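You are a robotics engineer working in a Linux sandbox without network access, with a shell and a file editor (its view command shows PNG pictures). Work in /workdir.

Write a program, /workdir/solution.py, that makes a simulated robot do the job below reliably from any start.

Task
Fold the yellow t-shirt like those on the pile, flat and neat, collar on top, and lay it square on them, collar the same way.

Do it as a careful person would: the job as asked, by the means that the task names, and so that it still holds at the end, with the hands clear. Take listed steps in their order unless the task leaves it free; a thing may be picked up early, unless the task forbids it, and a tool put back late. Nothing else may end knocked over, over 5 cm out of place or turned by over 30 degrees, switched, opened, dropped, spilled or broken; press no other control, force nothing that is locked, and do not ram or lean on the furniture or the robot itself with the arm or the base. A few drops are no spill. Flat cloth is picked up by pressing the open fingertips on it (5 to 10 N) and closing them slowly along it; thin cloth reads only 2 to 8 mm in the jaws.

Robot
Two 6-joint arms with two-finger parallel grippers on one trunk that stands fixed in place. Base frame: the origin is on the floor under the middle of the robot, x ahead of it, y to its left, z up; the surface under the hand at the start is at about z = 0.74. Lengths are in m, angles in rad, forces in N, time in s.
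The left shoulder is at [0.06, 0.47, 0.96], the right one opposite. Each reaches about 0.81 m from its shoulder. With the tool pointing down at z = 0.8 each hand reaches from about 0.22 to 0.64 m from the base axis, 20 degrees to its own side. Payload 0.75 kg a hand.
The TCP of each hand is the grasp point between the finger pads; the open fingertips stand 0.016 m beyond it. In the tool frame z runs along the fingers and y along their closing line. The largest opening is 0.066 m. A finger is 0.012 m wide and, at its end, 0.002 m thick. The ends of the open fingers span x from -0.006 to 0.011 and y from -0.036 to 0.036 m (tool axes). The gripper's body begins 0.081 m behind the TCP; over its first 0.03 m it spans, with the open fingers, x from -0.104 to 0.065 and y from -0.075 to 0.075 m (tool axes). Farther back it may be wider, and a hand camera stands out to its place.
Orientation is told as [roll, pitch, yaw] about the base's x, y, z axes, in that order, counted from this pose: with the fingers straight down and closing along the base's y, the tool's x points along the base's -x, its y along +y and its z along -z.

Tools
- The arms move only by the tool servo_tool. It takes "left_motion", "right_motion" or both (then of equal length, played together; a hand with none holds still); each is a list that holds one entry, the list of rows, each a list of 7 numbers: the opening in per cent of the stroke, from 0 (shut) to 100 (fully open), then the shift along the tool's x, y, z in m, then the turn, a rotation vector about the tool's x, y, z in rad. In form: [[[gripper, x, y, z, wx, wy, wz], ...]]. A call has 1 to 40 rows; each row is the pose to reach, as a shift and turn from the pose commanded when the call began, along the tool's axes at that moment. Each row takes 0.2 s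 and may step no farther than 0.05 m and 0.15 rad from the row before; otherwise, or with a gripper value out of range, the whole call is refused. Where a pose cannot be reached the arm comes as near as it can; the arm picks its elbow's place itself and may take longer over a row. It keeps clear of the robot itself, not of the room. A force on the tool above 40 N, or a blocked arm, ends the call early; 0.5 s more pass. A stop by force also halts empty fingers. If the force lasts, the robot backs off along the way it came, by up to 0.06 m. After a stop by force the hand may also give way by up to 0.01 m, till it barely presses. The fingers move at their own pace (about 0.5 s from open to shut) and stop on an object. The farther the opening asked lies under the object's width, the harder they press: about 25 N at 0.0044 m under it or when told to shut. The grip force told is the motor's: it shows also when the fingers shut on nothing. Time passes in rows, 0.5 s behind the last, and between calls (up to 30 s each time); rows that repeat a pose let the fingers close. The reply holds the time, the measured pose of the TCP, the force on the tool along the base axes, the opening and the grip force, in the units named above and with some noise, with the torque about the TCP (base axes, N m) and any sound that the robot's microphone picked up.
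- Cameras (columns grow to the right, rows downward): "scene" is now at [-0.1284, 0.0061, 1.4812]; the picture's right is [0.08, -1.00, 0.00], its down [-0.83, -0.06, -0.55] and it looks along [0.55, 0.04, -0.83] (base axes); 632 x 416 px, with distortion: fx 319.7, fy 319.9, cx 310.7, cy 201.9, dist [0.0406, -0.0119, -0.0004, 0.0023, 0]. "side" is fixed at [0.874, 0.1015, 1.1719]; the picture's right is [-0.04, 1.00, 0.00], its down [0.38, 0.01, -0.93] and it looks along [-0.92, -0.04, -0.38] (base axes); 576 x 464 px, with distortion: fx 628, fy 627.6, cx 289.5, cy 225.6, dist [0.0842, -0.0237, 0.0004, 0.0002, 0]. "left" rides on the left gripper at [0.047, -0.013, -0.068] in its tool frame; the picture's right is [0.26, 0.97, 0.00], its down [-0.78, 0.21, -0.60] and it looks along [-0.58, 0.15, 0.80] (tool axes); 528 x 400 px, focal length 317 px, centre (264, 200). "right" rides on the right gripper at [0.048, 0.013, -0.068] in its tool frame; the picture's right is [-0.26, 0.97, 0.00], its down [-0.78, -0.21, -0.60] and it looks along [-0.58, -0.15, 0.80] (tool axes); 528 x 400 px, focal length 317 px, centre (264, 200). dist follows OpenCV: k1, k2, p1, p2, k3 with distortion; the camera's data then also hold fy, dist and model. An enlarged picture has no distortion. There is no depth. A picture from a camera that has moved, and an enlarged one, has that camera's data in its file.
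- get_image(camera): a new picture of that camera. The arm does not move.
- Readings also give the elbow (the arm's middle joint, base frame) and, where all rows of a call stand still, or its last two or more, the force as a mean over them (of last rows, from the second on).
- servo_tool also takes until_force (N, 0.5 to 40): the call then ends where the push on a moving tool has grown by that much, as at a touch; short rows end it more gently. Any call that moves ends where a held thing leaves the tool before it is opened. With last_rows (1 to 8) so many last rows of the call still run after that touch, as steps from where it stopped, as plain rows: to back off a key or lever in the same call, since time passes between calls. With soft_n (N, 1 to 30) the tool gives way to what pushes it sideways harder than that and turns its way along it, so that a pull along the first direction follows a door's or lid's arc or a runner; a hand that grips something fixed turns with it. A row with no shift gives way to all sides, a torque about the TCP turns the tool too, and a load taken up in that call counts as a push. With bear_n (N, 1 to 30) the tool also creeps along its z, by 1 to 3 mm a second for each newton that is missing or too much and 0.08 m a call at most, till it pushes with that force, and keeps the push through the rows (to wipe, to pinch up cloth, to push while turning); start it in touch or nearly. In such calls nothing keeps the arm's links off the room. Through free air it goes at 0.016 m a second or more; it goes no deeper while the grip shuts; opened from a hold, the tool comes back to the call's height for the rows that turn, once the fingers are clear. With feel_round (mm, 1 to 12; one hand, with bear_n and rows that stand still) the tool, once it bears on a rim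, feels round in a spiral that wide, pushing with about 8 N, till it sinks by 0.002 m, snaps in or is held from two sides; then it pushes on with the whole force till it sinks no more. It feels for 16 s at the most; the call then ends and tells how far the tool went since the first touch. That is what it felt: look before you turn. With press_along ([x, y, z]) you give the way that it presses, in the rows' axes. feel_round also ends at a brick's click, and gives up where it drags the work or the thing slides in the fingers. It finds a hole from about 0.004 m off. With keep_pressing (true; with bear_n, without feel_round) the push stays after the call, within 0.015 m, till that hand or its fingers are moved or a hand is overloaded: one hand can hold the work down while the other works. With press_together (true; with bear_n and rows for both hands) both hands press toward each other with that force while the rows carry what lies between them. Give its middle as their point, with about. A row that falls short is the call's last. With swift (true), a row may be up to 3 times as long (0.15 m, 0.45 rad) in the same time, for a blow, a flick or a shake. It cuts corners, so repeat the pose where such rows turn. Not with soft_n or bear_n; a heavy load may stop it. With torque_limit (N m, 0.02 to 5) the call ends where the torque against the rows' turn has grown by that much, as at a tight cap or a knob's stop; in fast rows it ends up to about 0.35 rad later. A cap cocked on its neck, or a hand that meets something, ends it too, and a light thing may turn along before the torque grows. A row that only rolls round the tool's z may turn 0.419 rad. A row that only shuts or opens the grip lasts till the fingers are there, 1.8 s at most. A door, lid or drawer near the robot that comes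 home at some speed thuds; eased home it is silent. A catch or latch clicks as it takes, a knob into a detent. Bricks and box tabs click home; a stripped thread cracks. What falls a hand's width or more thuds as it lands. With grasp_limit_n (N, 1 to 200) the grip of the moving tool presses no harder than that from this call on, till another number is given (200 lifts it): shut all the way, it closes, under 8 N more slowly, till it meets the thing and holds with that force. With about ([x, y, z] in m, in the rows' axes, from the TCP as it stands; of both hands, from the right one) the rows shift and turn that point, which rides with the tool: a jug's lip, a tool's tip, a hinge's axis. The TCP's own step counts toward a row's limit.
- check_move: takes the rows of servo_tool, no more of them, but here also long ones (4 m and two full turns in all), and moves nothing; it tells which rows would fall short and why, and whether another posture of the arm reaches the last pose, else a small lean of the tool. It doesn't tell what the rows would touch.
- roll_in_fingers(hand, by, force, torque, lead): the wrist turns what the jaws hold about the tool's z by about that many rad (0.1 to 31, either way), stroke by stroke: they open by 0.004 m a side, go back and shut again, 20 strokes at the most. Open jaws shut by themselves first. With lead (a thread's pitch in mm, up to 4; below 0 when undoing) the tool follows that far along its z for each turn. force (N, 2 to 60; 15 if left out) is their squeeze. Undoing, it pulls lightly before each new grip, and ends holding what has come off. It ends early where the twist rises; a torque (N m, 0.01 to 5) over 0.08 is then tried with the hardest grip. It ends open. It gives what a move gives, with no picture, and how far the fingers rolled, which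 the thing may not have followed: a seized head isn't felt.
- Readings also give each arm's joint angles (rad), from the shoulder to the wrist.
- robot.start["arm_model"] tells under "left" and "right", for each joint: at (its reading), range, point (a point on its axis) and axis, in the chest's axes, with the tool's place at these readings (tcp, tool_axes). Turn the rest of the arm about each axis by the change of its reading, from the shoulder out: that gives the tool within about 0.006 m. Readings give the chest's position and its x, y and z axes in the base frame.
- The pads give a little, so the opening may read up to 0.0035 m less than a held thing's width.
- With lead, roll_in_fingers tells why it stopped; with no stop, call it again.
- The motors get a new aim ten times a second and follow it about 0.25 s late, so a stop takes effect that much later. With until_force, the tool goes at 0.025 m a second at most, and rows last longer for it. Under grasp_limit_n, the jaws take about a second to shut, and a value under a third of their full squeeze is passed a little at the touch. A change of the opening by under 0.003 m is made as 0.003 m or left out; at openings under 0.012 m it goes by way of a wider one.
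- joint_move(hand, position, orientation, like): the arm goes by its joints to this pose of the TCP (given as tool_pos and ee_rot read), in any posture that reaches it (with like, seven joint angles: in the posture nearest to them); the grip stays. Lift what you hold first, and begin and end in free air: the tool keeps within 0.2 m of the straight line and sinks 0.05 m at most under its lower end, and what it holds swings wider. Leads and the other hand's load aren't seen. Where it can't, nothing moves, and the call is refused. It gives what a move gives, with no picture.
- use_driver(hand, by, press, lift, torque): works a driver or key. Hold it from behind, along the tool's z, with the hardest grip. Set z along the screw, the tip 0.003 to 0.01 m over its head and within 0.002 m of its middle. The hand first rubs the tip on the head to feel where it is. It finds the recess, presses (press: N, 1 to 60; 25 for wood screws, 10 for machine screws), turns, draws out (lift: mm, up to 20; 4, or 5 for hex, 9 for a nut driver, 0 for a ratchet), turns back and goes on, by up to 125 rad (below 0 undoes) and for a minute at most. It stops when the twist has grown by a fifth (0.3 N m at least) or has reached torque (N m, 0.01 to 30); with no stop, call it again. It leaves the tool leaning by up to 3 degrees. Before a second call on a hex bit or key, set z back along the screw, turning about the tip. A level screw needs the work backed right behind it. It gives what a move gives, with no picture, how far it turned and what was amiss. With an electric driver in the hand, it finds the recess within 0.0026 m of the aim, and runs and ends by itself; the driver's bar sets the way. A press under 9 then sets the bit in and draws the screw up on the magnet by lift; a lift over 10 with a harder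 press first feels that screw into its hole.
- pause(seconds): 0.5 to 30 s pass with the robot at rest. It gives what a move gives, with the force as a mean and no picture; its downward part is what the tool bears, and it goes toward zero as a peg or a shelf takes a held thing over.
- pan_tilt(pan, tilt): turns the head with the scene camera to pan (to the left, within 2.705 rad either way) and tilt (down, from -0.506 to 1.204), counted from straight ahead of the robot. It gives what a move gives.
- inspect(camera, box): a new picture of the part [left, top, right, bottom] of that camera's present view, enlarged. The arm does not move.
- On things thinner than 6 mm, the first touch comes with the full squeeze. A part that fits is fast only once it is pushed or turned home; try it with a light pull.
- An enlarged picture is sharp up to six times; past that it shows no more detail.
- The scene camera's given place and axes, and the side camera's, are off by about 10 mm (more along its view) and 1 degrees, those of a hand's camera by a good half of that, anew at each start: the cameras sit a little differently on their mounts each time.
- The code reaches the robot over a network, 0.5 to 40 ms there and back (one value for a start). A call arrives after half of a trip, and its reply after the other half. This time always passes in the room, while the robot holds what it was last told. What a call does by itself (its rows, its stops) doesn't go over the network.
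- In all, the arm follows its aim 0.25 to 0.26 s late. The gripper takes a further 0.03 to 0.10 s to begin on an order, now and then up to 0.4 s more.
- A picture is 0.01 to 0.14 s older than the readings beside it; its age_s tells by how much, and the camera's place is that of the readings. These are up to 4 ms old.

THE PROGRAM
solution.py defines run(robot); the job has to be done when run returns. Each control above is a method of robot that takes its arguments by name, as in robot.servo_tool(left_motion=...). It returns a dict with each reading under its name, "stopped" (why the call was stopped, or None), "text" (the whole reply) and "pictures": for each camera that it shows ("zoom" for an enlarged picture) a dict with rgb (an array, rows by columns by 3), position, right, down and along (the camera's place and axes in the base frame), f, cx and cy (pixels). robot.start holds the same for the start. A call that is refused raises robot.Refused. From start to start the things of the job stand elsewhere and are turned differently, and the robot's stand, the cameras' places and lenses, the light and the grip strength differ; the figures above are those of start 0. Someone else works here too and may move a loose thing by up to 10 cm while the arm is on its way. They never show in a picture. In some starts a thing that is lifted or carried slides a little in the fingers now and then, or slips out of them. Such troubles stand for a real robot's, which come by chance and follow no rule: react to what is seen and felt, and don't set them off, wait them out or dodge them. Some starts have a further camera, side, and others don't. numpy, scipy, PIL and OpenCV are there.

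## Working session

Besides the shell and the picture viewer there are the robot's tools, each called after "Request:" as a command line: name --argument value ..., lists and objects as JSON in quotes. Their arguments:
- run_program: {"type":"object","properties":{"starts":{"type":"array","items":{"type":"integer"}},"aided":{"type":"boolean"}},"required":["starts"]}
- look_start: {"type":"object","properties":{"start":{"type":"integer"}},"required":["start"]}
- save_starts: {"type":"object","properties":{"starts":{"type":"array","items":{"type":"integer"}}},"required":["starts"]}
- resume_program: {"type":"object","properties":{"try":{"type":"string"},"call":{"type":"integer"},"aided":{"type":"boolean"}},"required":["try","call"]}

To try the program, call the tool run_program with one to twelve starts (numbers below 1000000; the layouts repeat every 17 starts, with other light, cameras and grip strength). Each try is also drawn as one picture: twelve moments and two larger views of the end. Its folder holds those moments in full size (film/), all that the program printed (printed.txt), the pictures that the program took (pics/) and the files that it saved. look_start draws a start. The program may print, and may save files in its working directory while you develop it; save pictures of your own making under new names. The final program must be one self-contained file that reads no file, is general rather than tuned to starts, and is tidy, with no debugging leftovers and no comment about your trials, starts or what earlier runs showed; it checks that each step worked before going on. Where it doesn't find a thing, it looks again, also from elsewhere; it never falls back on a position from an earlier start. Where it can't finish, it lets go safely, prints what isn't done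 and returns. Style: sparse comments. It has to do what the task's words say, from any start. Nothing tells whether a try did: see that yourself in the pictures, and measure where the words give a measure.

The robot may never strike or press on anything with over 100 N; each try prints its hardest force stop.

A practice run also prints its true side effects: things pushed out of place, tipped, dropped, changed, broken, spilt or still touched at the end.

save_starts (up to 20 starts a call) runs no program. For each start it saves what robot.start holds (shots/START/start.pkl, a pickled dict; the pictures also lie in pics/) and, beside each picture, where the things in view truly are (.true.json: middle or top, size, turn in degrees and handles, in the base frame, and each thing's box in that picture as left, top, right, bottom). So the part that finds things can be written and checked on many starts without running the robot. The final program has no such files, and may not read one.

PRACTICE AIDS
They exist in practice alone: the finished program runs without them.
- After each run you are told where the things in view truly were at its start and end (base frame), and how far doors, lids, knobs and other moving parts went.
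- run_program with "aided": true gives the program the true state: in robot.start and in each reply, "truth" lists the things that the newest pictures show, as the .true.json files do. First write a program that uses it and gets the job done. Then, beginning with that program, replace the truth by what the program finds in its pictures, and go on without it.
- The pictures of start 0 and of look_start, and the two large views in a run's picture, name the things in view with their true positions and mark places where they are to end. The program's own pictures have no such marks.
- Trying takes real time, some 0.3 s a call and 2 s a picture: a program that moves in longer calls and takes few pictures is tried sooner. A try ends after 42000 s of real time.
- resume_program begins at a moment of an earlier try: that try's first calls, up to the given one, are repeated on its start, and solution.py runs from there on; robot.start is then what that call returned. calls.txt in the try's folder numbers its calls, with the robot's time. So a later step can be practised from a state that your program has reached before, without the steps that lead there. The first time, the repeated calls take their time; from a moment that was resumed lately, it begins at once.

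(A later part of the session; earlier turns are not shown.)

```bash
cd /workdir/dev; ./mk.sh core.py e1.py see.py shape.py act.py job.py; timeout 550 python3 dry.py 5:5 6:6 7:7 9:9 10:10 11:11 13:13 16:16 2>&1 | tail -150
```

```text
built
-- hem 43.2
HANDS CLOSE 0.034 [array([0.26 , 0.029, 0.859]), array([0.544, 0.027, 0.858])]
HANDS CLOSE 0.032 [array([ 0.253, -0.014,  0.82 ]), array([0.535, 0.017, 0.818])]
HANDS CLOSE 0.023 [array([ 0.247, -0.044,  0.846]), array([ 0.514, -0.013,  0.84 ])]
HANDS CLOSE 0.007 [array([ 0.246, -0.042,  0.87 ]), array([ 0.5  , -0.027,  0.87 ])]
HANDS CLOSE 0.024 [array([0.525, 0.008, 0.868]), array([ 0.25 , -0.043,  0.867])]
HANDS CLOSE 0.024 [array([0.525, 0.008, 0.833]), array([ 0.25 , -0.043,  0.832])]
HANDS CLOSE 0.024 [array([0.525, 0.008, 0.798]), array([ 0.25 , -0.043,  0.797])]
HANDS CLOSE 0.024 [array([0.525, 0.008, 0.78 ]), array([ 0.25 , -0.043,  0.782])]
HANDS CLOSE 0.025 [array([0.525, 0.008, 0.763]), array([ 0.25 , -0.043,  0.767])]
HANDS CLOSE 0.025 [array([0.525, 0.008, 0.746]), array([ 0.25 , -0.043,  0.751])]
HANDS CLOSE 0.025 [array([0.525, 0.008, 0.744]), array([ 0.25 , -0.043,  0.751])]
HANDS CLOSE 0.025 [array([0.525, 0.008, 0.743]), array([ 0.25 , -0.043,  0.75 ])]
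HANDS CLOSE 0.025 [array([0.525, 0.008, 0.744]), array([ 0.25 , -0.043,  0.751])]
HANDS CLOSE 0.025 [array([0.525, 0.008, 0.743]), array([ 0.25 , -0.043,  0.75 ])]
HANDS CLOSE 0.025 [array([0.525, 0.008, 0.744]), array([ 0.25 , -0.043,  0.751])]
HANDS CLOSE 0.025 [array([0.525, 0.008, 0.745]), array([ 0.25 , -0.043,  0.752])]
HANDS CLOSE 0.025 [array([0.525, 0.008, 0.771]), array([ 0.25 , -0.043,  0.777])]
HANDS CLOSE 0.025 [array([0.525, 0.008, 0.796]), array([ 0.25 , -0.043,  0.801])]
HANDS CLOSE 0.012 [array([0.514, 0.031, 0.853]), array([ 0.278, -0.056,  0.858])]
HANDS CLOSE 0.01 [array([0.502, 0.054, 0.91 ]), array([ 0.306, -0.068,  0.914])]
HANDS CLOSE 0.022 [array([0.491, 0.078, 0.967]), array([ 0.333, -0.081,  0.97 ])]
[0.25038942 0.00033973]
-- sides 68.9
-- half 99.9
       hem end -0.4 [0.65 0.  ] goal [0.631 0.001] from [0.278 0.   ] margin 0.041 span 0.156
-- stack 114.6
       bundle [ 0.56 -0.  ] -2 [0.235 0.196] on pile [0.029 0.529] 13
       tow [-0.008 -0.068] cost 0.02 to -14 want -15 tip [-0.008 -0.057]
       bundle [ 0.394 -0.512] -18 [0.234 0.197] on pile [ 0.002 -0.009] -3
       miss 0.016 []
       bundle [ 0.394 -0.513] -16 [0.233 0.195] on pile [ 0.001 -0.01 ] -1
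       miss 0.01 []
-- end 135.6
===== 6 6 lane [0.205 0.   ] [0.655 0.   ]
-- hem 1.5
[0.25038942 0.00033973]
-- sides 12.8
-- half 43.4
       hem end -0.4 [0.65 0.  ] goal [0.625 0.001] from [0.266 0.   ] margin 0.047 span 0.148
-- stack 55.4
       bundle [ 0.56 -0.  ] -2 [0.235 0.196] on pile [-0.01   0.418] 22
       tow [ 0.005 -0.068] cost 0.02 to -25 want -24 tip [ 0.005 -0.057]
       bundle [ 0.427 -0.4  ] -21 [0.234 0.196] on pile [ 0.032 -0.001] 3
       miss 0.033 [(np.float64(0.03), 13), (np.float64(0.03), 15), (np.float64(0.06), 11), (np.float64(0.07), 17)]
       bundle [ 0.427 -0.4  ] -21 [0.234 0.195] on pile [ 0.032 -0.001] 3
       miss 0.034 [(np.float64(0.02), 13), (np.float64(0.03), 15), (np.float64(0.06), 11), (np.float64(0.08), 17)]
       tow [-0.089 -0.035] cost 0.02 to -25 want -24 tip [-0.077 -0.035]
       bundle [ 0.393 -0.418] -25 [0.235 0.196] on pile [ 0.008 -0.032] -1
-- end 87.1
===== 7 7 lane [0.205 0.   ] [0.655 0.   ]
-- hem 1.3
[0.25038942 0.00033973]
-- sides 12.6
-- half 43.8
JOINT left [0.278 0.081 0.782] [-0.9   0.9  -1.   -1.37  0.37  0.36] 1.11
JOINT left [0.278 0.091 0.775] [-0.79  0.81 -1.23 -2.1   0.69  1.19] 0.83
JOINT right [ 0.278 -0.081  0.782] [ 0.9   0.9  -1.    1.37  0.37 -0.36] 1.11
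JOINT right [ 0.278 -0.091  0.775] [ 0.79  0.81 -1.23  2.1   0.69 -1.19] 0.83
       hem end -0.4 [0.65 0.  ] goal [0.631 0.001] from [0.278 0.   ] margin 0.041 span 0.156
-- stack 66.0
       bundle [ 0.56 -0.  ] -2 [0.235 0.196] on pile [-0.031  0.498] 21
       bundle [ 0.394 -0.495] -20 [0.237 0.199] on pile [ 0.01  -0.022] 3
       miss 0.028 [(np.float64(0.02), 2), (np.float64(0.04), 4), (np.float64(0.05), 0), (np.float64(0.09), 6)]
       tow [-0.053  0.072] cost 0.02 to -24 want -23 tip [-0.053  0.051]
       bundle [ 0.423 -0.461] -26 [0.234 0.194] on pile [0.023 0.021] -3
       miss 0.038 [(np.float64(0.02), 1), (np.float64(0.02), 11), (np.float64(0.03), 3), (np.float64(0.05), 13)]
       bundle [ 0.423 -0.461] -26 [0.234 0.195] on pile [0.023 0.021] -3
-- end 101.0
===== 9 9 lane [0.205 0.03 ] [0.655 0.007]
-- hem 1.5
[0.25040935 0.02784944]
-- sides 12.8
-- half 43.2
       hem end -0.4 [0.65  0.007] goal [0.631 0.008] from [0.279 0.026] margin 0.042 span 0.16
-- stack 58.5
       bundle [0.56  0.012] -5 [0.238 0.198] on pile [0.287 0.205] -30
       tow [-0.101 -0.073] cost 0.04 to 26 want 25 tip [-0.089 -0.056]
JOINT right [ 0.45  -0.076  0.805] [ 0.74  0.77 -0.77  0.75  0.21  0.66] 0.54
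JOINT right [ 0.445 -0.088  0.81 ] [ 0.71  0.81 -0.86  1.83  0.21 -0.46] 1.12
       bundle [ 0.393 -0.27 ] 18 [0.235 0.195] on pile [0.016 0.02 ] -7
       miss 0.044 [(np.float64(0.02), 1), (np.float64(0.04), 3), (np.float64(0.11), 5), (np.float64(0.16), 7)]
       bundle [ 0.393 -0.27 ] 18 [0.235 0.195] on pile [0.016 0.02 ] -7
       miss 0.045 [(np.float64(0.02), 1), (np.float64(0.04), 3), (np.float64(0.11), 5), (np.float64(1.86), 17)]
       tow [-0.092 -0.071] cost 0.02 to 26 want 25 tip [-0.093 -0.05 ]
       bundle [ 0.395 -0.267] 24 [0.236 0.197] on pile [0.019 0.022] -1
-- end 91.2
===== 10 10 lane [0.205 0.   ] [0.655 0.   ]
-- hem 1.5
[0.25038942 0.00033973]
-- sides 12.8
-- half 43.2
JOINT left [0.278 0.081 0.782] [-0.9   0.9  -1.   -1.37  0.37  0.36] 1.11
JOINT left [0.278 0.091 0.775] [-0.79  0.81 -1.23 -2.1   0.69  1.19] 0.83
JOINT right [ 0.278 -0.081  0.782] [ 0.9   0.9  -1.    1.37  0.37 -0.36] 1.11
JOINT right [ 0.278 -0.091  0.775] [ 0.79  0.81 -1.23  2.1   0.69 -1.19] 0.83
       hem end -0.4 [0.65 0.  ] goal [0.631 0.001] from [0.278 0.   ] margin 0.041 span 0.156
-- stack 64.8
       bundle [ 0.56 -0.  ] -2 [0.235 0.196] on pile [0.104 0.354] -10
       tow [-0.022 -0.069] cost 0.01 to 8 want 8 tip [-0.022 -0.058]
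       bundle [ 0.512 -0.37 ] 5 [0.234 0.195] on pile [ 0.005 -0.006] -3
       miss 0.011 []
-- end 79.9
===== 11 11 lane [0.205 0.   ] [0.655 0.   ]
-- hem 1.5
[0.25038942 0.00033973]
-- sides 12.8
-- half 43.4
       hem end -0.4 [0.65 0.  ] goal [0.625 0.001] from [ 0.266 -0.   ] margin 0.047 span 0.148
-- stack 56.0
       bundle [ 0.56 -0.  ] -2 [0.235 0.196] on pile [-0.109  0.388] 27
       tow [ 0.018 -0.068] cost 0.0 to -29 want -29 tip [ 0.018 -0.057]
       bundle [ 0.446 -0.38 ] -32 [0.237 0.2  ] on pile [-0.024 -0.   ] -3
       miss 0.035 [(np.float64(0.02), 12), (np.float64(0.03), 14), (np.float64(0.06), 10), (np.float64(0.08), 16)]
       tow [ 0.087 -0.035] cost 0.02 to -28 want -29 tip [ 0.076 -0.035]
       bundle [ 0.484 -0.405] -27 [0.236 0.196] on pile [ 0.021 -0.003] 2
       miss 0.022 [(np.float64(0.01), 15), (np.float64(0.02), 13), (np.float64(0.04), 11), (np.float64(0.05), 17)]
       bundle [ 0.484 -0.405] -27 [0.236 0.197] on pile [ 0.021 -0.003] 2
-- end 87.1
===== 13 13 lane [0.205 0.   ] [0.655 0.   ]
-- hem 1.5
[0.25038942 0.00033973]
-- sides 12.8
-- half 43.2
       hem end -0.4 [0.65 0.  ] goal [0.631 0.001] from [0.278 0.   ] margin 0.041 span 0.156
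-- stack 57.9
       bundle [ 0.56 -0.  ] -2 [0.235 0.196] on pile [-0.096  0.373] 21
       bundle [ 0.53  -0.407] -16 [0.237 0.198] on pile [ 0.035 -0.013] 7
       miss 0.052 [(np.float64(0.01), 15), (np.float64(0.05), 17), (np.float64(0.08), 19), (np.float64(0.09), 0)]
       bundle [ 0.53  -0.407] -16 [0.237 0.198] on pile [ 0.035 -0.013] 7
       miss 0.052 [(np.float64(0.01), 15), (np.float64(0.05), 17), (np.float64(0.08), 19), (np.float64(0.09), 0)]
       tow [-0.089  0.   ] cost 0.0 to -23 want -23 tip [-0.078 -0.   ]
       bundle [ 0.524 -0.398] -27 [0.234 0.195] on pile [ 0.025 -0.007] -4
-- end 93.3
===== 16 16 lane [0.205  0.0525] [0.655   0.01225]
-- hem 1.5
[0.25161238 0.04862228]
-- sides 12.8
-- half 43.6
       hem end -0.4 [0.65  0.013] goal [0.625 0.015] from [0.268 0.047] margin 0.047 span 0.151
-- stack 55.8
       bundle [0.56  0.021] -3 [0.236 0.2  ] on pile [0.038 0.331] 8
       tow [-0.008 -0.07 ] cost 0.01 to -10 want -11 tip [-0.008 -0.05 ]
       bundle [ 0.454 -0.284] -16 [0.236 0.195] on pile [-0.008  0.012] -5
       miss 0.032 [(np.float64(2.24), 1)]
       tow [-0.093 -0.071] cost 2.24 to -7 want -11 tip [-0.093 -0.051]
       bundle [ 0.494 -0.269] -20 [0.234 0.196] on pile [0.028 0.034] -9
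       miss 0.067 [(np.float64(0.03), 1), (np.float64(0.03), 11), (np.float64(0.05), 3), (np.float64(0.08), 13)]
       bundle [ 0.494 -0.268] -16 [0.236 0.199] on pile [0.028 0.035] -5
-- end 88.7
```

```bash
cd /workdir/dev; cat dry.py; cat mk.sh; cat seq.py big.py
```

```text
"""Dry run of the stages on drawn views."""
import sys,os; sys.path.insert(0,'/workdir/dev')
from fake import *
import cv2
os.makedirs('/tmp/fake',exist_ok=True); os.chdir('/tmp/fake')
sp=importlib.util.spec_from_file_location('sol','/workdir/solution.py'); m=importlib.util.module_from_spec(sp); sp.loader.exec_module(m)
A=m.A
m.shot=lambda *a:None; m.hand_shot=m.shot; m.keep=lambda *a:None; m.st=lambda *a:None
def draw(poly):
    im=np.zeros((m.ROWS,m.COLS,3),np.uint8); im[:]=(80,110,150); cv2.fillPoly(im,[np.round(m.to_px(poly)).astype(np.int32)],(220,180,60))
    return m.View(im.astype(np.float32),np.ones(im.shape[:2],bool))
def mk(k,variant=0):
    f=Fake(k); f.mod=m; m.VARIANT=variant
    j=m.Job.__new__(m.Job); m.Hands.__init__(j,f); j.eyes.left_edge=0.6; j.inset=0.016
    T=[t for t in json.load(open(f'/workdir/shots/{k}/pics/000_scene.true.json'))['things'] if 'white' in t['name']][0]
    p=m.Pile.__new__(m.Pile); p.found=True; p.z=0.78; p.frame=m.Frame(T['centre'][:2],np.radians(T['yaw']+90)); p.size=A(0.22,0.18); p.corners=p.frame(m.BOX*p.size)
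    j.pile=p; j.eyes.pile=lambda z:p
    return j
def stage(n,j): print('--',n,round(j.robot.r['t'],1))
def box(a,b,w=0.095): return A([a,w],[b,w],[b,-w],[a,-w])
if __name__=='__main__':
  m.log=lambda *a: print('      ',*a) if a[0] in ('tow','miss','bundle','half','hem end') else None
  for arg in sys.argv[1:]:
    k,var=map(int,arg.split(':'))
    j=mk(k,var); near,far=j.lane(); print('=====',k,var,'lane',near,far)
    v=draw(A([0.3,0.0],[0.5,0.0],[0.5,0.2],[0.3,0.2])); j.eyes.shirt=lambda z=0:v
    if arg==sys.argv[1]:
      stage('draw',j); j.draw_out(v,j.loose_tip(v,[])); j.pinch({'right':(A(0.33,0.04),-2.0)},v.centre); stage('lay',j); j.lay_out(0.33); print(j.next_corners(v),j.loose_tip(v,['ends']),j.loose_tip(v,['drawn']*2))
      stage('sleeves',j); j.pinch({'right':(A(0.53,-0.06),-0.8),'left':(A(0.27,0.3),1.9)},v.centre); j.lay_out(0.42)
    fr=m.Frame((0.11,0.05),np.pi); v=draw(fr(m.SHAPE)); hands=j.hem_corners(v)
    j.front_faces_me=lambda:arg==sys.argv[1]
    v1=draw(m.Frame((0.39,-0.02),1.75)(m.SHAPE+A(0.4,0))); j.eyes.shirt=lambda z=0:v1
    stage('hem',j); j.lay_by_hem(v,hands)
    fr=m.Frame(far-0.405*m.unit(far-near),m.heading(near-far)); v=draw(fr(m.SHAPE*(1,1))); print(j.lies_flat(v).origin)
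    strip=draw(fr(box(0.0,-0.415))); one=draw(fr(np.c_[m.SHAPE[:,0],m.SHAPE[:,1].clip(-0.095,0.2)])); vs=[draw(fr(m.SHAPE.clip(-1,0.2))),one,one,strip,strip]; j.eyes.shirt=lambda z=0:vs.pop(0)
    stage('sides',j); v=j.fold_sides(fr)
    vs=[draw(fr(box(-0.05,-0.4)))]; stage('half',j); j.fold_half(v,fr)
    cur=[m.Frame(fr(A(-0.31,0)),fr.angle+np.pi)]; j.eyes.shirt=lambda z=0:draw(cur[0](m.BOX*m.FOLDED))
    un=j.unclasp
    def un2(*a): un(*a); cur[0]=m.Frame(j.pile.frame(A(*np.random.randn(2))*0.02),j.pile.frame.angle+0.15*np.random.randn())
    j.unclasp=un2
    stage('stack',j); j.stack(cur[0].angle); stage('end',j)
#!/bin/bash
# usage: mk.sh file...   (concatenated into solution.py)
cd /workdir/dev; cat "$@" > ../solution.py; python3 -m py_compile ../solution.py && echo built
"""seq.py RUN starts... : one row per start with the saved views, truth and grasp marks drawn in."""
from util import *
import re
exec(open('/workdir/dev/see.py').read())
def tile(f,w=250,box=((0.76,0.58),(0.18,-0.26))):
    if f.endswith('.jpg'):
        im=cv2.imread(f)[0:330,130:500]
    else:
        im=cv2.imread(f); J=json.load(open(f[:-8]+'.json')); T=J['truth']
        if T:
            for p,c,t in zip(T['own_corners']+[T['neck']],[(255,0,0),(255,0,0),(0,0,255),(0,0,255),(255,0,255)],'HHSSN'):
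                q=tuple(to_px(p[:2]).astype(int)); cv2.circle(im,q,3,c,-1); cv2.putText(im,t,(q[0]+4,q[1]-4),0,.6,c,2)
        for m in J['marks']: cv2.drawMarker(im,tuple(to_px(m[:2]).astype(int)),(255,255,255),1,12,2)
        (a,b),(c,d)=to_px(box).astype(int); im=im[b:d,a:c]
    h=int(w*0.7); s=min(w/im.shape[1],h/im.shape[0]); im=cv2.resize(im,None,fx=s,fy=s,interpolation=cv2.INTER_AREA)
    o=np.zeros((h+1,w+1,3),np.uint8); o[:im.shape[0],:im.shape[1]]=im
    cv2.putText(o,re.search(r'start(\d+)',f).group(1)+' '+os.path.basename(f).replace('_raw','')[1:-4],(2,12),0,.42,(255,255,255),1)
    return o
if __name__=='__main__':
    run=sys.argv[1]; pat=sys.argv[2]; w=int(sys.argv[3]); rows=[]
    for k in sys.argv[4:]:
        fs=sorted(glob.glob(f'/workdir/runs/{run}_start{k}/v*_raw.png')+glob.glob(f'/workdir/runs/{run}_start{k}/v*.jpg'))
        rows.append([tile(f,w) for f in fs if re.search(pat,os.path.basename(f))])
    n=min(max(map(len,rows)),1900//w); ims=[]
    for r in rows: ims+=r+[rows[0][0]*0]*(-len(r)%n)
    sheet(ims,n,'/workdir/dev/s.png')
"""big.py RUN regex cols w starts...: crops around the cloth."""
from util import *
import re
exec(open('/workdir/dev/see.py').read())
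def tile(f,w,span=0.54):
    if f.endswith('.jpg'):
        im=cv2.imread(f); m=opened(colours(im[:,:,::-1].astype(np.float32))[1],2); m=biggest(m); q=np.argwhere(m)
        c=(q.min(0)+q.max(0))//2 if len(q) else (200,300); r=int(max(75,np.ptp(q,axis=0).max()*0.7)) if len(q) else 200
        im=cv2.getRectSubPix(im,(2*r,2*r),(float(c[1]),float(c[0])))
    else:
        im=cv2.imread(f); J=json.load(open(f[:-8]+'.json')); T=J['truth']
        m=biggest(opened(colours(im[:,:,::-1].astype(np.float32))[1],2)); q=np.argwhere(m); c=(q.min(0)+q.max(0))//2; r=int(max(80,np.ptp(q,axis=0).max()*0.56))
        for gx in np.arange(0.2,0.9,0.05):
            for gy in np.arange(-0.7,0.7,0.05): im[tuple(np.round(to_px((gx,gy))).astype(int)[::-1])]=255
        if T:
            for p,k in zip(T['own_corners']+[T['neck']],[(255,0,0),(255,0,0),(0,0,255),(0,0,255),(255,0,255)]): cv2.circle(im,tuple(np.round(to_px(p[:2])).astype(int)),1,k,-1)
        for p in J['marks']: cv2.drawMarker(im,tuple(to_px(p[:2]).astype(int)),(255,255,255),1,6,1)
        im=cv2.getRectSubPix(im,(2*r,2*r),(float(c[1]),float(c[0])))
    o=cv2.resize(im,(w,w),interpolation=cv2.INTER_CUBIC)
    cv2.putText(o,re.search(r'(\d+)_start(\d+)',f).expand(r'\1/\2 ')+os.path.basename(f).replace('_raw','')[1:-4],(2,14),0,.5,(255,255,255),1)
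    return o
if __name__=='__main__':
    run,pat,cols,w=sys.argv[1],sys.argv[2],int(sys.argv[3]),int(sys.argv[4]); ims=[]
    for k in sys.argv[5:] or sorted({int(d.split('start')[1]) for d in glob.glob(f'/workdir/runs/{run}_start*')}):
        fs=sorted(glob.glob(f'/workdir/runs/{run}_start{k}/v*_raw.png')+glob.glob(f'/workdir/runs/{run}_start{k}/[vw]*.jpg'),key=lambda f:os.path.basename(f)[1:])
        ims+=[tile(f,w) for f in fs if re.search(pat,os.path.basename(f))]
    sheet(ims,cols,'/workdir/dev/s.png')
```

Request:
run_program --starts '[0,2,3,4,5,6,7,9,10,11,13,16]' --aided true

```text
start 0: the program ran to its end; ended at 160 s after 172 calls; force stops 0; side effects: none; picture: runs/012_start0/film.png
truly, at the start (base frame, m): yellow t-shirt middle [0.356, 0.144, 0.768], its own corners (two of the hem, then the upper outer ends) [[0.292, 0.159, 0.742], [0.325, 0.073, 0.742], [0.356, 0.047, 0.741], [0.308, 0.224, 0.741]], the middle of its top edge [0.456, 0.128, 0.742], 20% lying open; folded white t-shirt middle [0.507, -0.398, 0.771], turned -103.0 degrees; folded green t-shirt middle [0.505, -0.396, 0.75], turned -106.0 degrees
truly, at the end (base frame, m): yellow t-shirt middle [0.491, -0.382, 0.793], its own corners (two of the hem, then the upper outer ends) [[0.602, -0.338, 0.799], [0.581, -0.456, 0.794], [0.461, -0.39, 0.792], [0.503, -0.307, 0.785]], the middle of its top edge [0.57, -0.423, 0.8], 28% lying open; folded white t-shirt middle [0.506, -0.4, 0.771], turned -104.0 degrees; folded green t-shirt middle [0.504, -0.398, 0.75], turned -106.0 degrees

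start 2: the program ran to its end; ended at 144 s after 158 calls; force stops 1, the hardest at 42 N; side effects: kid pile was pushed out of place; picture: runs/012_start2/film.png
truly, at the start (base frame, m): yellow t-shirt middle [0.432, 0.026, 0.768], its own corners (two of the hem, then the upper outer ends) [[0.381, 0.067, 0.742], [0.372, -0.024, 0.742], [0.389, -0.061, 0.741], [0.424, 0.119, 0.741]], the middle of its top edge [0.515, -0.033, 0.742], 21% lying open; folded white t-shirt middle [0.43, -0.359, 0.771], turned -68.0 degrees; folded green t-shirt middle [0.428, -0.356, 0.75], turned -70.0 degrees
truly, at the end (base frame, m): yellow t-shirt middle [0.355, -0.387, 0.776], its own corners (two of the hem, then the upper outer ends) [[0.426, -0.292, 0.775], [0.47, -0.393, 0.771], [0.332, -0.459, 0.779], [0.319, -0.311, 0.778]], the middle of its top edge [0.46, -0.359, 0.789], 25% lying open; folded white t-shirt middle [0.295, -0.636, 0.75], turned -36.0 degrees; folded green t-shirt middle [0.419, -0.384, 0.75], turned -69.0 degrees

start 3: the program ran to its end; ended at 177 s after 186 calls; force stops 0; side effects: none; picture: runs/012_start3/film.png
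truly, at the start (base frame, m): yellow t-shirt middle [0.407, 0.064, 0.768], its own corners (two of the hem, then the upper outer ends) [[0.342, 0.072, 0.742], [0.383, -0.01, 0.742], [0.417, -0.032, 0.741], [0.351, 0.139, 0.741]], the middle of its top edge [0.508, 0.058, 0.742], 20% lying open; folded white t-shirt middle [0.476, -0.321, 0.771], turned -75.0 degrees; folded green t-shirt middle [0.475, -0.312, 0.75], turned -78.0 degrees
truly, at the end (base frame, m): yellow t-shirt middle [0.462, -0.327, 0.794], its own corners (two of the hem, then the upper outer ends) [[0.537, -0.259, 0.795], [0.5, -0.307, 0.786], [0.489, -0.405, 0.794], [0.378, -0.265, 0.796]], the middle of its top edge [0.546, -0.288, 0.787], 31% lying open; folded white t-shirt middle [0.488, -0.317, 0.771], turned -75.0 degrees; folded green t-shirt middle [0.486, -0.308, 0.75], turned -78.0 degrees

start 4: the program ran to its end; ended at 165 s after 175 calls; force stops 0; side effects: none; picture: runs/012_start4/film.png
truly, at the start (base frame, m): yellow t-shirt middle [0.335, 0.037, 0.768], its own corners (two of the hem, then the upper outer ends) [[0.276, 0.066, 0.742], [0.288, -0.025, 0.742], [0.313, -0.057, 0.741], [0.307, 0.126, 0.741]], the middle of its top edge [0.429, -0.002, 0.742], 20% lying open; folded white t-shirt middle [0.412, -0.398, 0.771], turned -75.0 degrees; folded green t-shirt middle [0.411, -0.389, 0.75], turned -77.0 degrees
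truly, at the end (base frame, m): yellow t-shirt middle [0.4, -0.395, 0.794], its own corners (two of the hem, then the upper outer ends) [[0.466, -0.306, 0.795], [0.512, -0.42, 0.786], [0.372, -0.515, 0.796], [0.388, -0.274, 0.78]], the middle of its top edge [0.5, -0.403, 0.799], 29% lying open; folded white t-shirt middle [0.422, -0.397, 0.771], turned -76.0 degrees; folded green t-shirt middle [0.419, -0.388, 0.75], turned -78.0 degrees

start 5: the program ran to its end; ended at 123 s after 120 calls; force stops 1, the hardest at 40 N; side effects: none; picture: runs/012_start5/film.png
truly, at the start (base frame, m): yellow t-shirt middle [0.369, -0.013, 0.768], its own corners (two of the hem, then the upper outer ends) [[0.304, -0.004, 0.742], [0.344, -0.087, 0.742], [0.378, -0.11, 0.741], [0.314, 0.062, 0.741]], the middle of its top edge [0.47, -0.02, 0.742], 21% lying open; folded white t-shirt middle [0.395, -0.503, 0.771], turned -105.0 degrees; folded green t-shirt middle [0.393, -0.5, 0.75], turned -107.0 degrees
truly, at the end (base frame, m): yellow t-shirt middle [0.46, 0.0, 0.749], its own corners (two of the hem, then the upper outer ends) [[0.654, 0.032, 0.761], [0.675, -0.063, 0.753], [0.385, -0.026, 0.751], [0.384, 0.068, 0.76]], the middle of its top edge [0.265, -0.008, 0.742], 53% lying open; folded white t-shirt middle [0.395, -0.503, 0.771], turned -105.0 degrees; folded green t-shirt middle [0.393, -0.5, 0.75], turned -107.0 degrees

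start 6: the program ran to its end; ended at 141 s after 157 calls; force stops 0; side effects: none; picture: runs/012_start6/film.png
truly, at the start (base frame, m): yellow t-shirt middle [0.37, 0.004, 0.768], its own corners (two of the hem, then the upper outer ends) [[0.32, 0.046, 0.742], [0.31, -0.045, 0.742], [0.326, -0.082, 0.741], [0.364, 0.097, 0.741]], the middle of its top edge [0.452, -0.056, 0.742], 21% lying open; folded white t-shirt middle [0.399, -0.386, 0.771], turned -114.0 degrees; folded green t-shirt middle [0.397, -0.377, 0.75], turned -116.0 degrees
truly, at the end (base frame, m): yellow t-shirt middle [0.385, -0.367, 0.791], its own corners (two of the hem, then the upper outer ends) [[0.497, -0.371, 0.8], [0.469, -0.449, 0.804], [0.321, -0.388, 0.803], [0.387, -0.298, 0.791]], the middle of its top edge [0.46, -0.433, 0.803], 27% lying open; folded white t-shirt middle [0.385, -0.411, 0.771], turned -112.0 degrees; folded green t-shirt middle [0.393, -0.384, 0.75], turned -116.0 degrees

start 7: the program ran to its end; ended at 162 s after 166 calls; force stops 1, the hardest at 56 N; side effects: none; picture: runs/012_start7/film.png
truly, at the start (base frame, m): yellow t-shirt middle [0.435, 0.064, 0.768], its own corners (two of the hem, then the upper outer ends) [[0.379, 0.098, 0.742], [0.384, 0.006, 0.742], [0.407, -0.028, 0.741], [0.413, 0.155, 0.741]], the middle of its top edge [0.527, 0.02, 0.742], 21% lying open; folded white t-shirt middle [0.394, -0.471, 0.771], turned -113.0 degrees; folded green t-shirt middle [0.392, -0.462, 0.75], turned -115.0 degrees
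truly, at the end (base frame, m): yellow t-shirt middle [0.419, -0.448, 0.796], its own corners (two of the hem, then the upper outer ends) [[0.531, -0.456, 0.783], [0.444, -0.449, 0.783], [0.488, -0.555, 0.778], [0.464, -0.42, 0.783]], the middle of its top edge [0.486, -0.479, 0.839], 26% lying open; folded white t-shirt middle [0.393, -0.472, 0.771], turned -111.0 degrees; folded green t-shirt middle [0.391, -0.465, 0.75], turned -114.0 degrees

start 9: the program ran to its end; ended at 142 s after 160 calls; force stops 0; side effects: none; picture: runs/012_start9/film.png
truly, at the start (base frame, m): yellow t-shirt middle [0.437, 0.112, 0.768], its own corners (two of the hem, then the upper outer ends) [[0.377, 0.139, 0.742], [0.393, 0.048, 0.742], [0.42, 0.017, 0.741], [0.404, 0.2, 0.741]], the middle of its top edge [0.533, 0.079, 0.742], 20% lying open; folded white t-shirt middle [0.387, -0.295, 0.771], turned -65.0 degrees; folded green t-shirt middle [0.384, -0.294, 0.75], turned -68.0 degrees
truly, at the end (base frame, m): yellow t-shirt middle [0.368, -0.294, 0.79], its own corners (two of the hem, then the upper outer ends) [[0.43, -0.196, 0.796], [0.438, -0.273, 0.79], [0.408, -0.368, 0.796], [0.313, -0.205, 0.778]], the middle of its top edge [0.473, -0.271, 0.79], 33% lying open; folded white t-shirt middle [0.387, -0.295, 0.771], turned -65.0 degrees; folded green t-shirt middle [0.384, -0.294, 0.75], turned -68.0 degrees

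start 10: the program ran to its end; ended at 167 s after 182 calls; force stops 0; side effects: none; picture: runs/012_start10/film.png
truly, at the start (base frame, m): yellow t-shirt middle [0.408, 0.106, 0.768], its own corners (two of the hem, then the upper outer ends) [[0.343, 0.097, 0.742], [0.405, 0.028, 0.742], [0.444, 0.016, 0.741], [0.335, 0.163, 0.741]], the middle of its top edge [0.508, 0.127, 0.742], 21% lying open; folded white t-shirt middle [0.506, -0.365, 0.771], turned -82.0 degrees; folded green t-shirt middle [0.506, -0.356, 0.75], turned -84.0 degrees
truly, at the end (base frame, m): yellow t-shirt middle [0.501, -0.348, 0.79], its own corners (two of the hem, then the upper outer ends) [[0.572, -0.305, 0.797], [0.601, -0.388, 0.783], [0.5, -0.363, 0.786], [0.462, -0.278, 0.777]], the middle of its top edge [0.608, -0.361, 0.783], 30% lying open; folded white t-shirt middle [0.506, -0.375, 0.771], turned -81.0 degrees; folded green t-shirt middle [0.506, -0.359, 0.75], turned -84.0 degrees

start 11: the program ran to its end; ended at 143 s after 169 calls; force stops 0; side effects: none; picture: runs/012_start11/film.png
truly, at the start (base frame, m): yellow t-shirt middle [0.479, 0.067, 0.768], its own corners (two of the hem, then the upper outer ends) [[0.414, 0.077, 0.742], [0.453, -0.006, 0.742], [0.486, -0.029, 0.741], [0.425, 0.144, 0.741]], the middle of its top edge [0.58, 0.058, 0.742], 20% lying open; folded white t-shirt middle [0.467, -0.392, 0.771], turned -119.0 degrees; folded green t-shirt middle [0.465, -0.384, 0.75], turned -121.0 degrees
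truly, at the end (base frame, m): yellow t-shirt middle [0.461, -0.385, 0.793], its own corners (two of the hem, then the upper outer ends) [[0.558, -0.385, 0.794], [0.526, -0.477, 0.791], [0.439, -0.413, 0.788], [0.496, -0.27, 0.748]], the middle of its top edge [0.539, -0.452, 0.788], 28% lying open; folded white t-shirt middle [0.463, -0.404, 0.771], turned -117.0 degrees; folded green t-shirt middle [0.462, -0.39, 0.75], turned -120.0 degrees

start 13: the program ran to its end; ended at 154 s after 179 calls; force stops 0; side effects: none; picture: runs/012_start13/film.png
truly, at the start (base frame, m): yellow t-shirt middle [0.43, 0.149, 0.768], its own corners (two of the hem, then the upper outer ends) [[0.367, 0.166, 0.742], [0.397, 0.079, 0.742], [0.427, 0.052, 0.741], [0.385, 0.231, 0.741]], the middle of its top edge [0.53, 0.13, 0.742], 20% lying open; folded white t-shirt middle [0.503, -0.381, 0.771], turned -113.0 degrees; folded green t-shirt middle [0.501, -0.372, 0.75], turned -115.0 degrees
truly, at the end (base frame, m): yellow t-shirt middle [0.519, -0.38, 0.8], its own corners (two of the hem, then the upper outer ends) [[0.591, -0.411, 0.783], [0.57, -0.395, 0.783], [0.561, -0.413, 0.783], [0.591, -0.362, 0.793]], the middle of its top edge [0.58, -0.391, 0.813], 23% lying open; folded white t-shirt middle [0.503, -0.387, 0.771], turned -111.0 degrees; folded green t-shirt middle [0.502, -0.379, 0.75], turned -114.0 degrees

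start 16: the program ran to its end; ended at 154 s after 174 calls; force stops 0; side effects: none; picture: runs/012_start16/film.png
truly, at the start (base frame, m): yellow t-shirt middle [0.478, 0.121, 0.768], its own corners (two of the hem, then the upper outer ends) [[0.421, 0.152, 0.742], [0.43, 0.061, 0.742], [0.453, 0.028, 0.741], [0.453, 0.211, 0.741]], the middle of its top edge [0.571, 0.08, 0.742], 20% lying open; folded white t-shirt middle [0.46, -0.297, 0.771], turned -101.0 degrees; folded green t-shirt middle [0.459, -0.297, 0.75], turned -103.0 degrees
truly, at the end (base frame, m): yellow t-shirt middle [0.44, -0.274, 0.79], its own corners (two of the hem, then the upper outer ends) [[0.545, -0.248, 0.786], [0.519, -0.353, 0.811], [0.433, -0.338, 0.8], [0.455, -0.199, 0.788]], the middle of its top edge [0.538, -0.273, 0.791], 29% lying open; folded white t-shirt middle [0.461, -0.328, 0.771], turned -109.0 degrees; folded green t-shirt middle [0.468, -0.299, 0.75], turned -108.0 degrees
```

```bash
cd /workdir/dev; ls ../runs/012_start0; python3 big.py 012 '^v.*bundle_raw' 6 310
```

```text
calls.txt
film
film.png
h16_nip_right.jpg
log.txt
pics
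printed.txt
solution.py
v01_state.json
v01_state_raw.png
v02_drawn.json
v02_drawn_raw.png
v03_state.json
v03_state_raw.png
v04_state.json
v04_state_raw.png
v05_laid.json
v05_laid_raw.png
v06_sides.json
v06_sides_raw.png
v07_flap.json
v07_flap_raw.png
v08_sides.json
v08_sides_raw.png
v09_flap.json
v09_flap_raw.png
v10_sides.json
v10_sides_raw.png
v11_raised.jpg
v12_raised.json
v12_raised_raw.png
v13_landed.jpg
v14_bundle.json
v14_bundle_raw.png
v15_bundle.jpg
v17_towing.jpg
v18_towing.jpg
v19_towing.jpg
v20_bundle.json
v20_bundle_raw.png
v21_bundle.jpg
v22_bundle.json
v22_bundle_raw.png
v23_bundle.jpg
v24_bundle.json
v24_bundle_raw.png
v25_bundle.jpg
w11_raised.jpg
w13_landed.jpg
w15_bundle.jpg
w17_towing.jpg
w18_towing.jpg
w19_towing.jpg
w21_bundle.jpg
w23_bundle.jpg
w25_bundle.jpg
```

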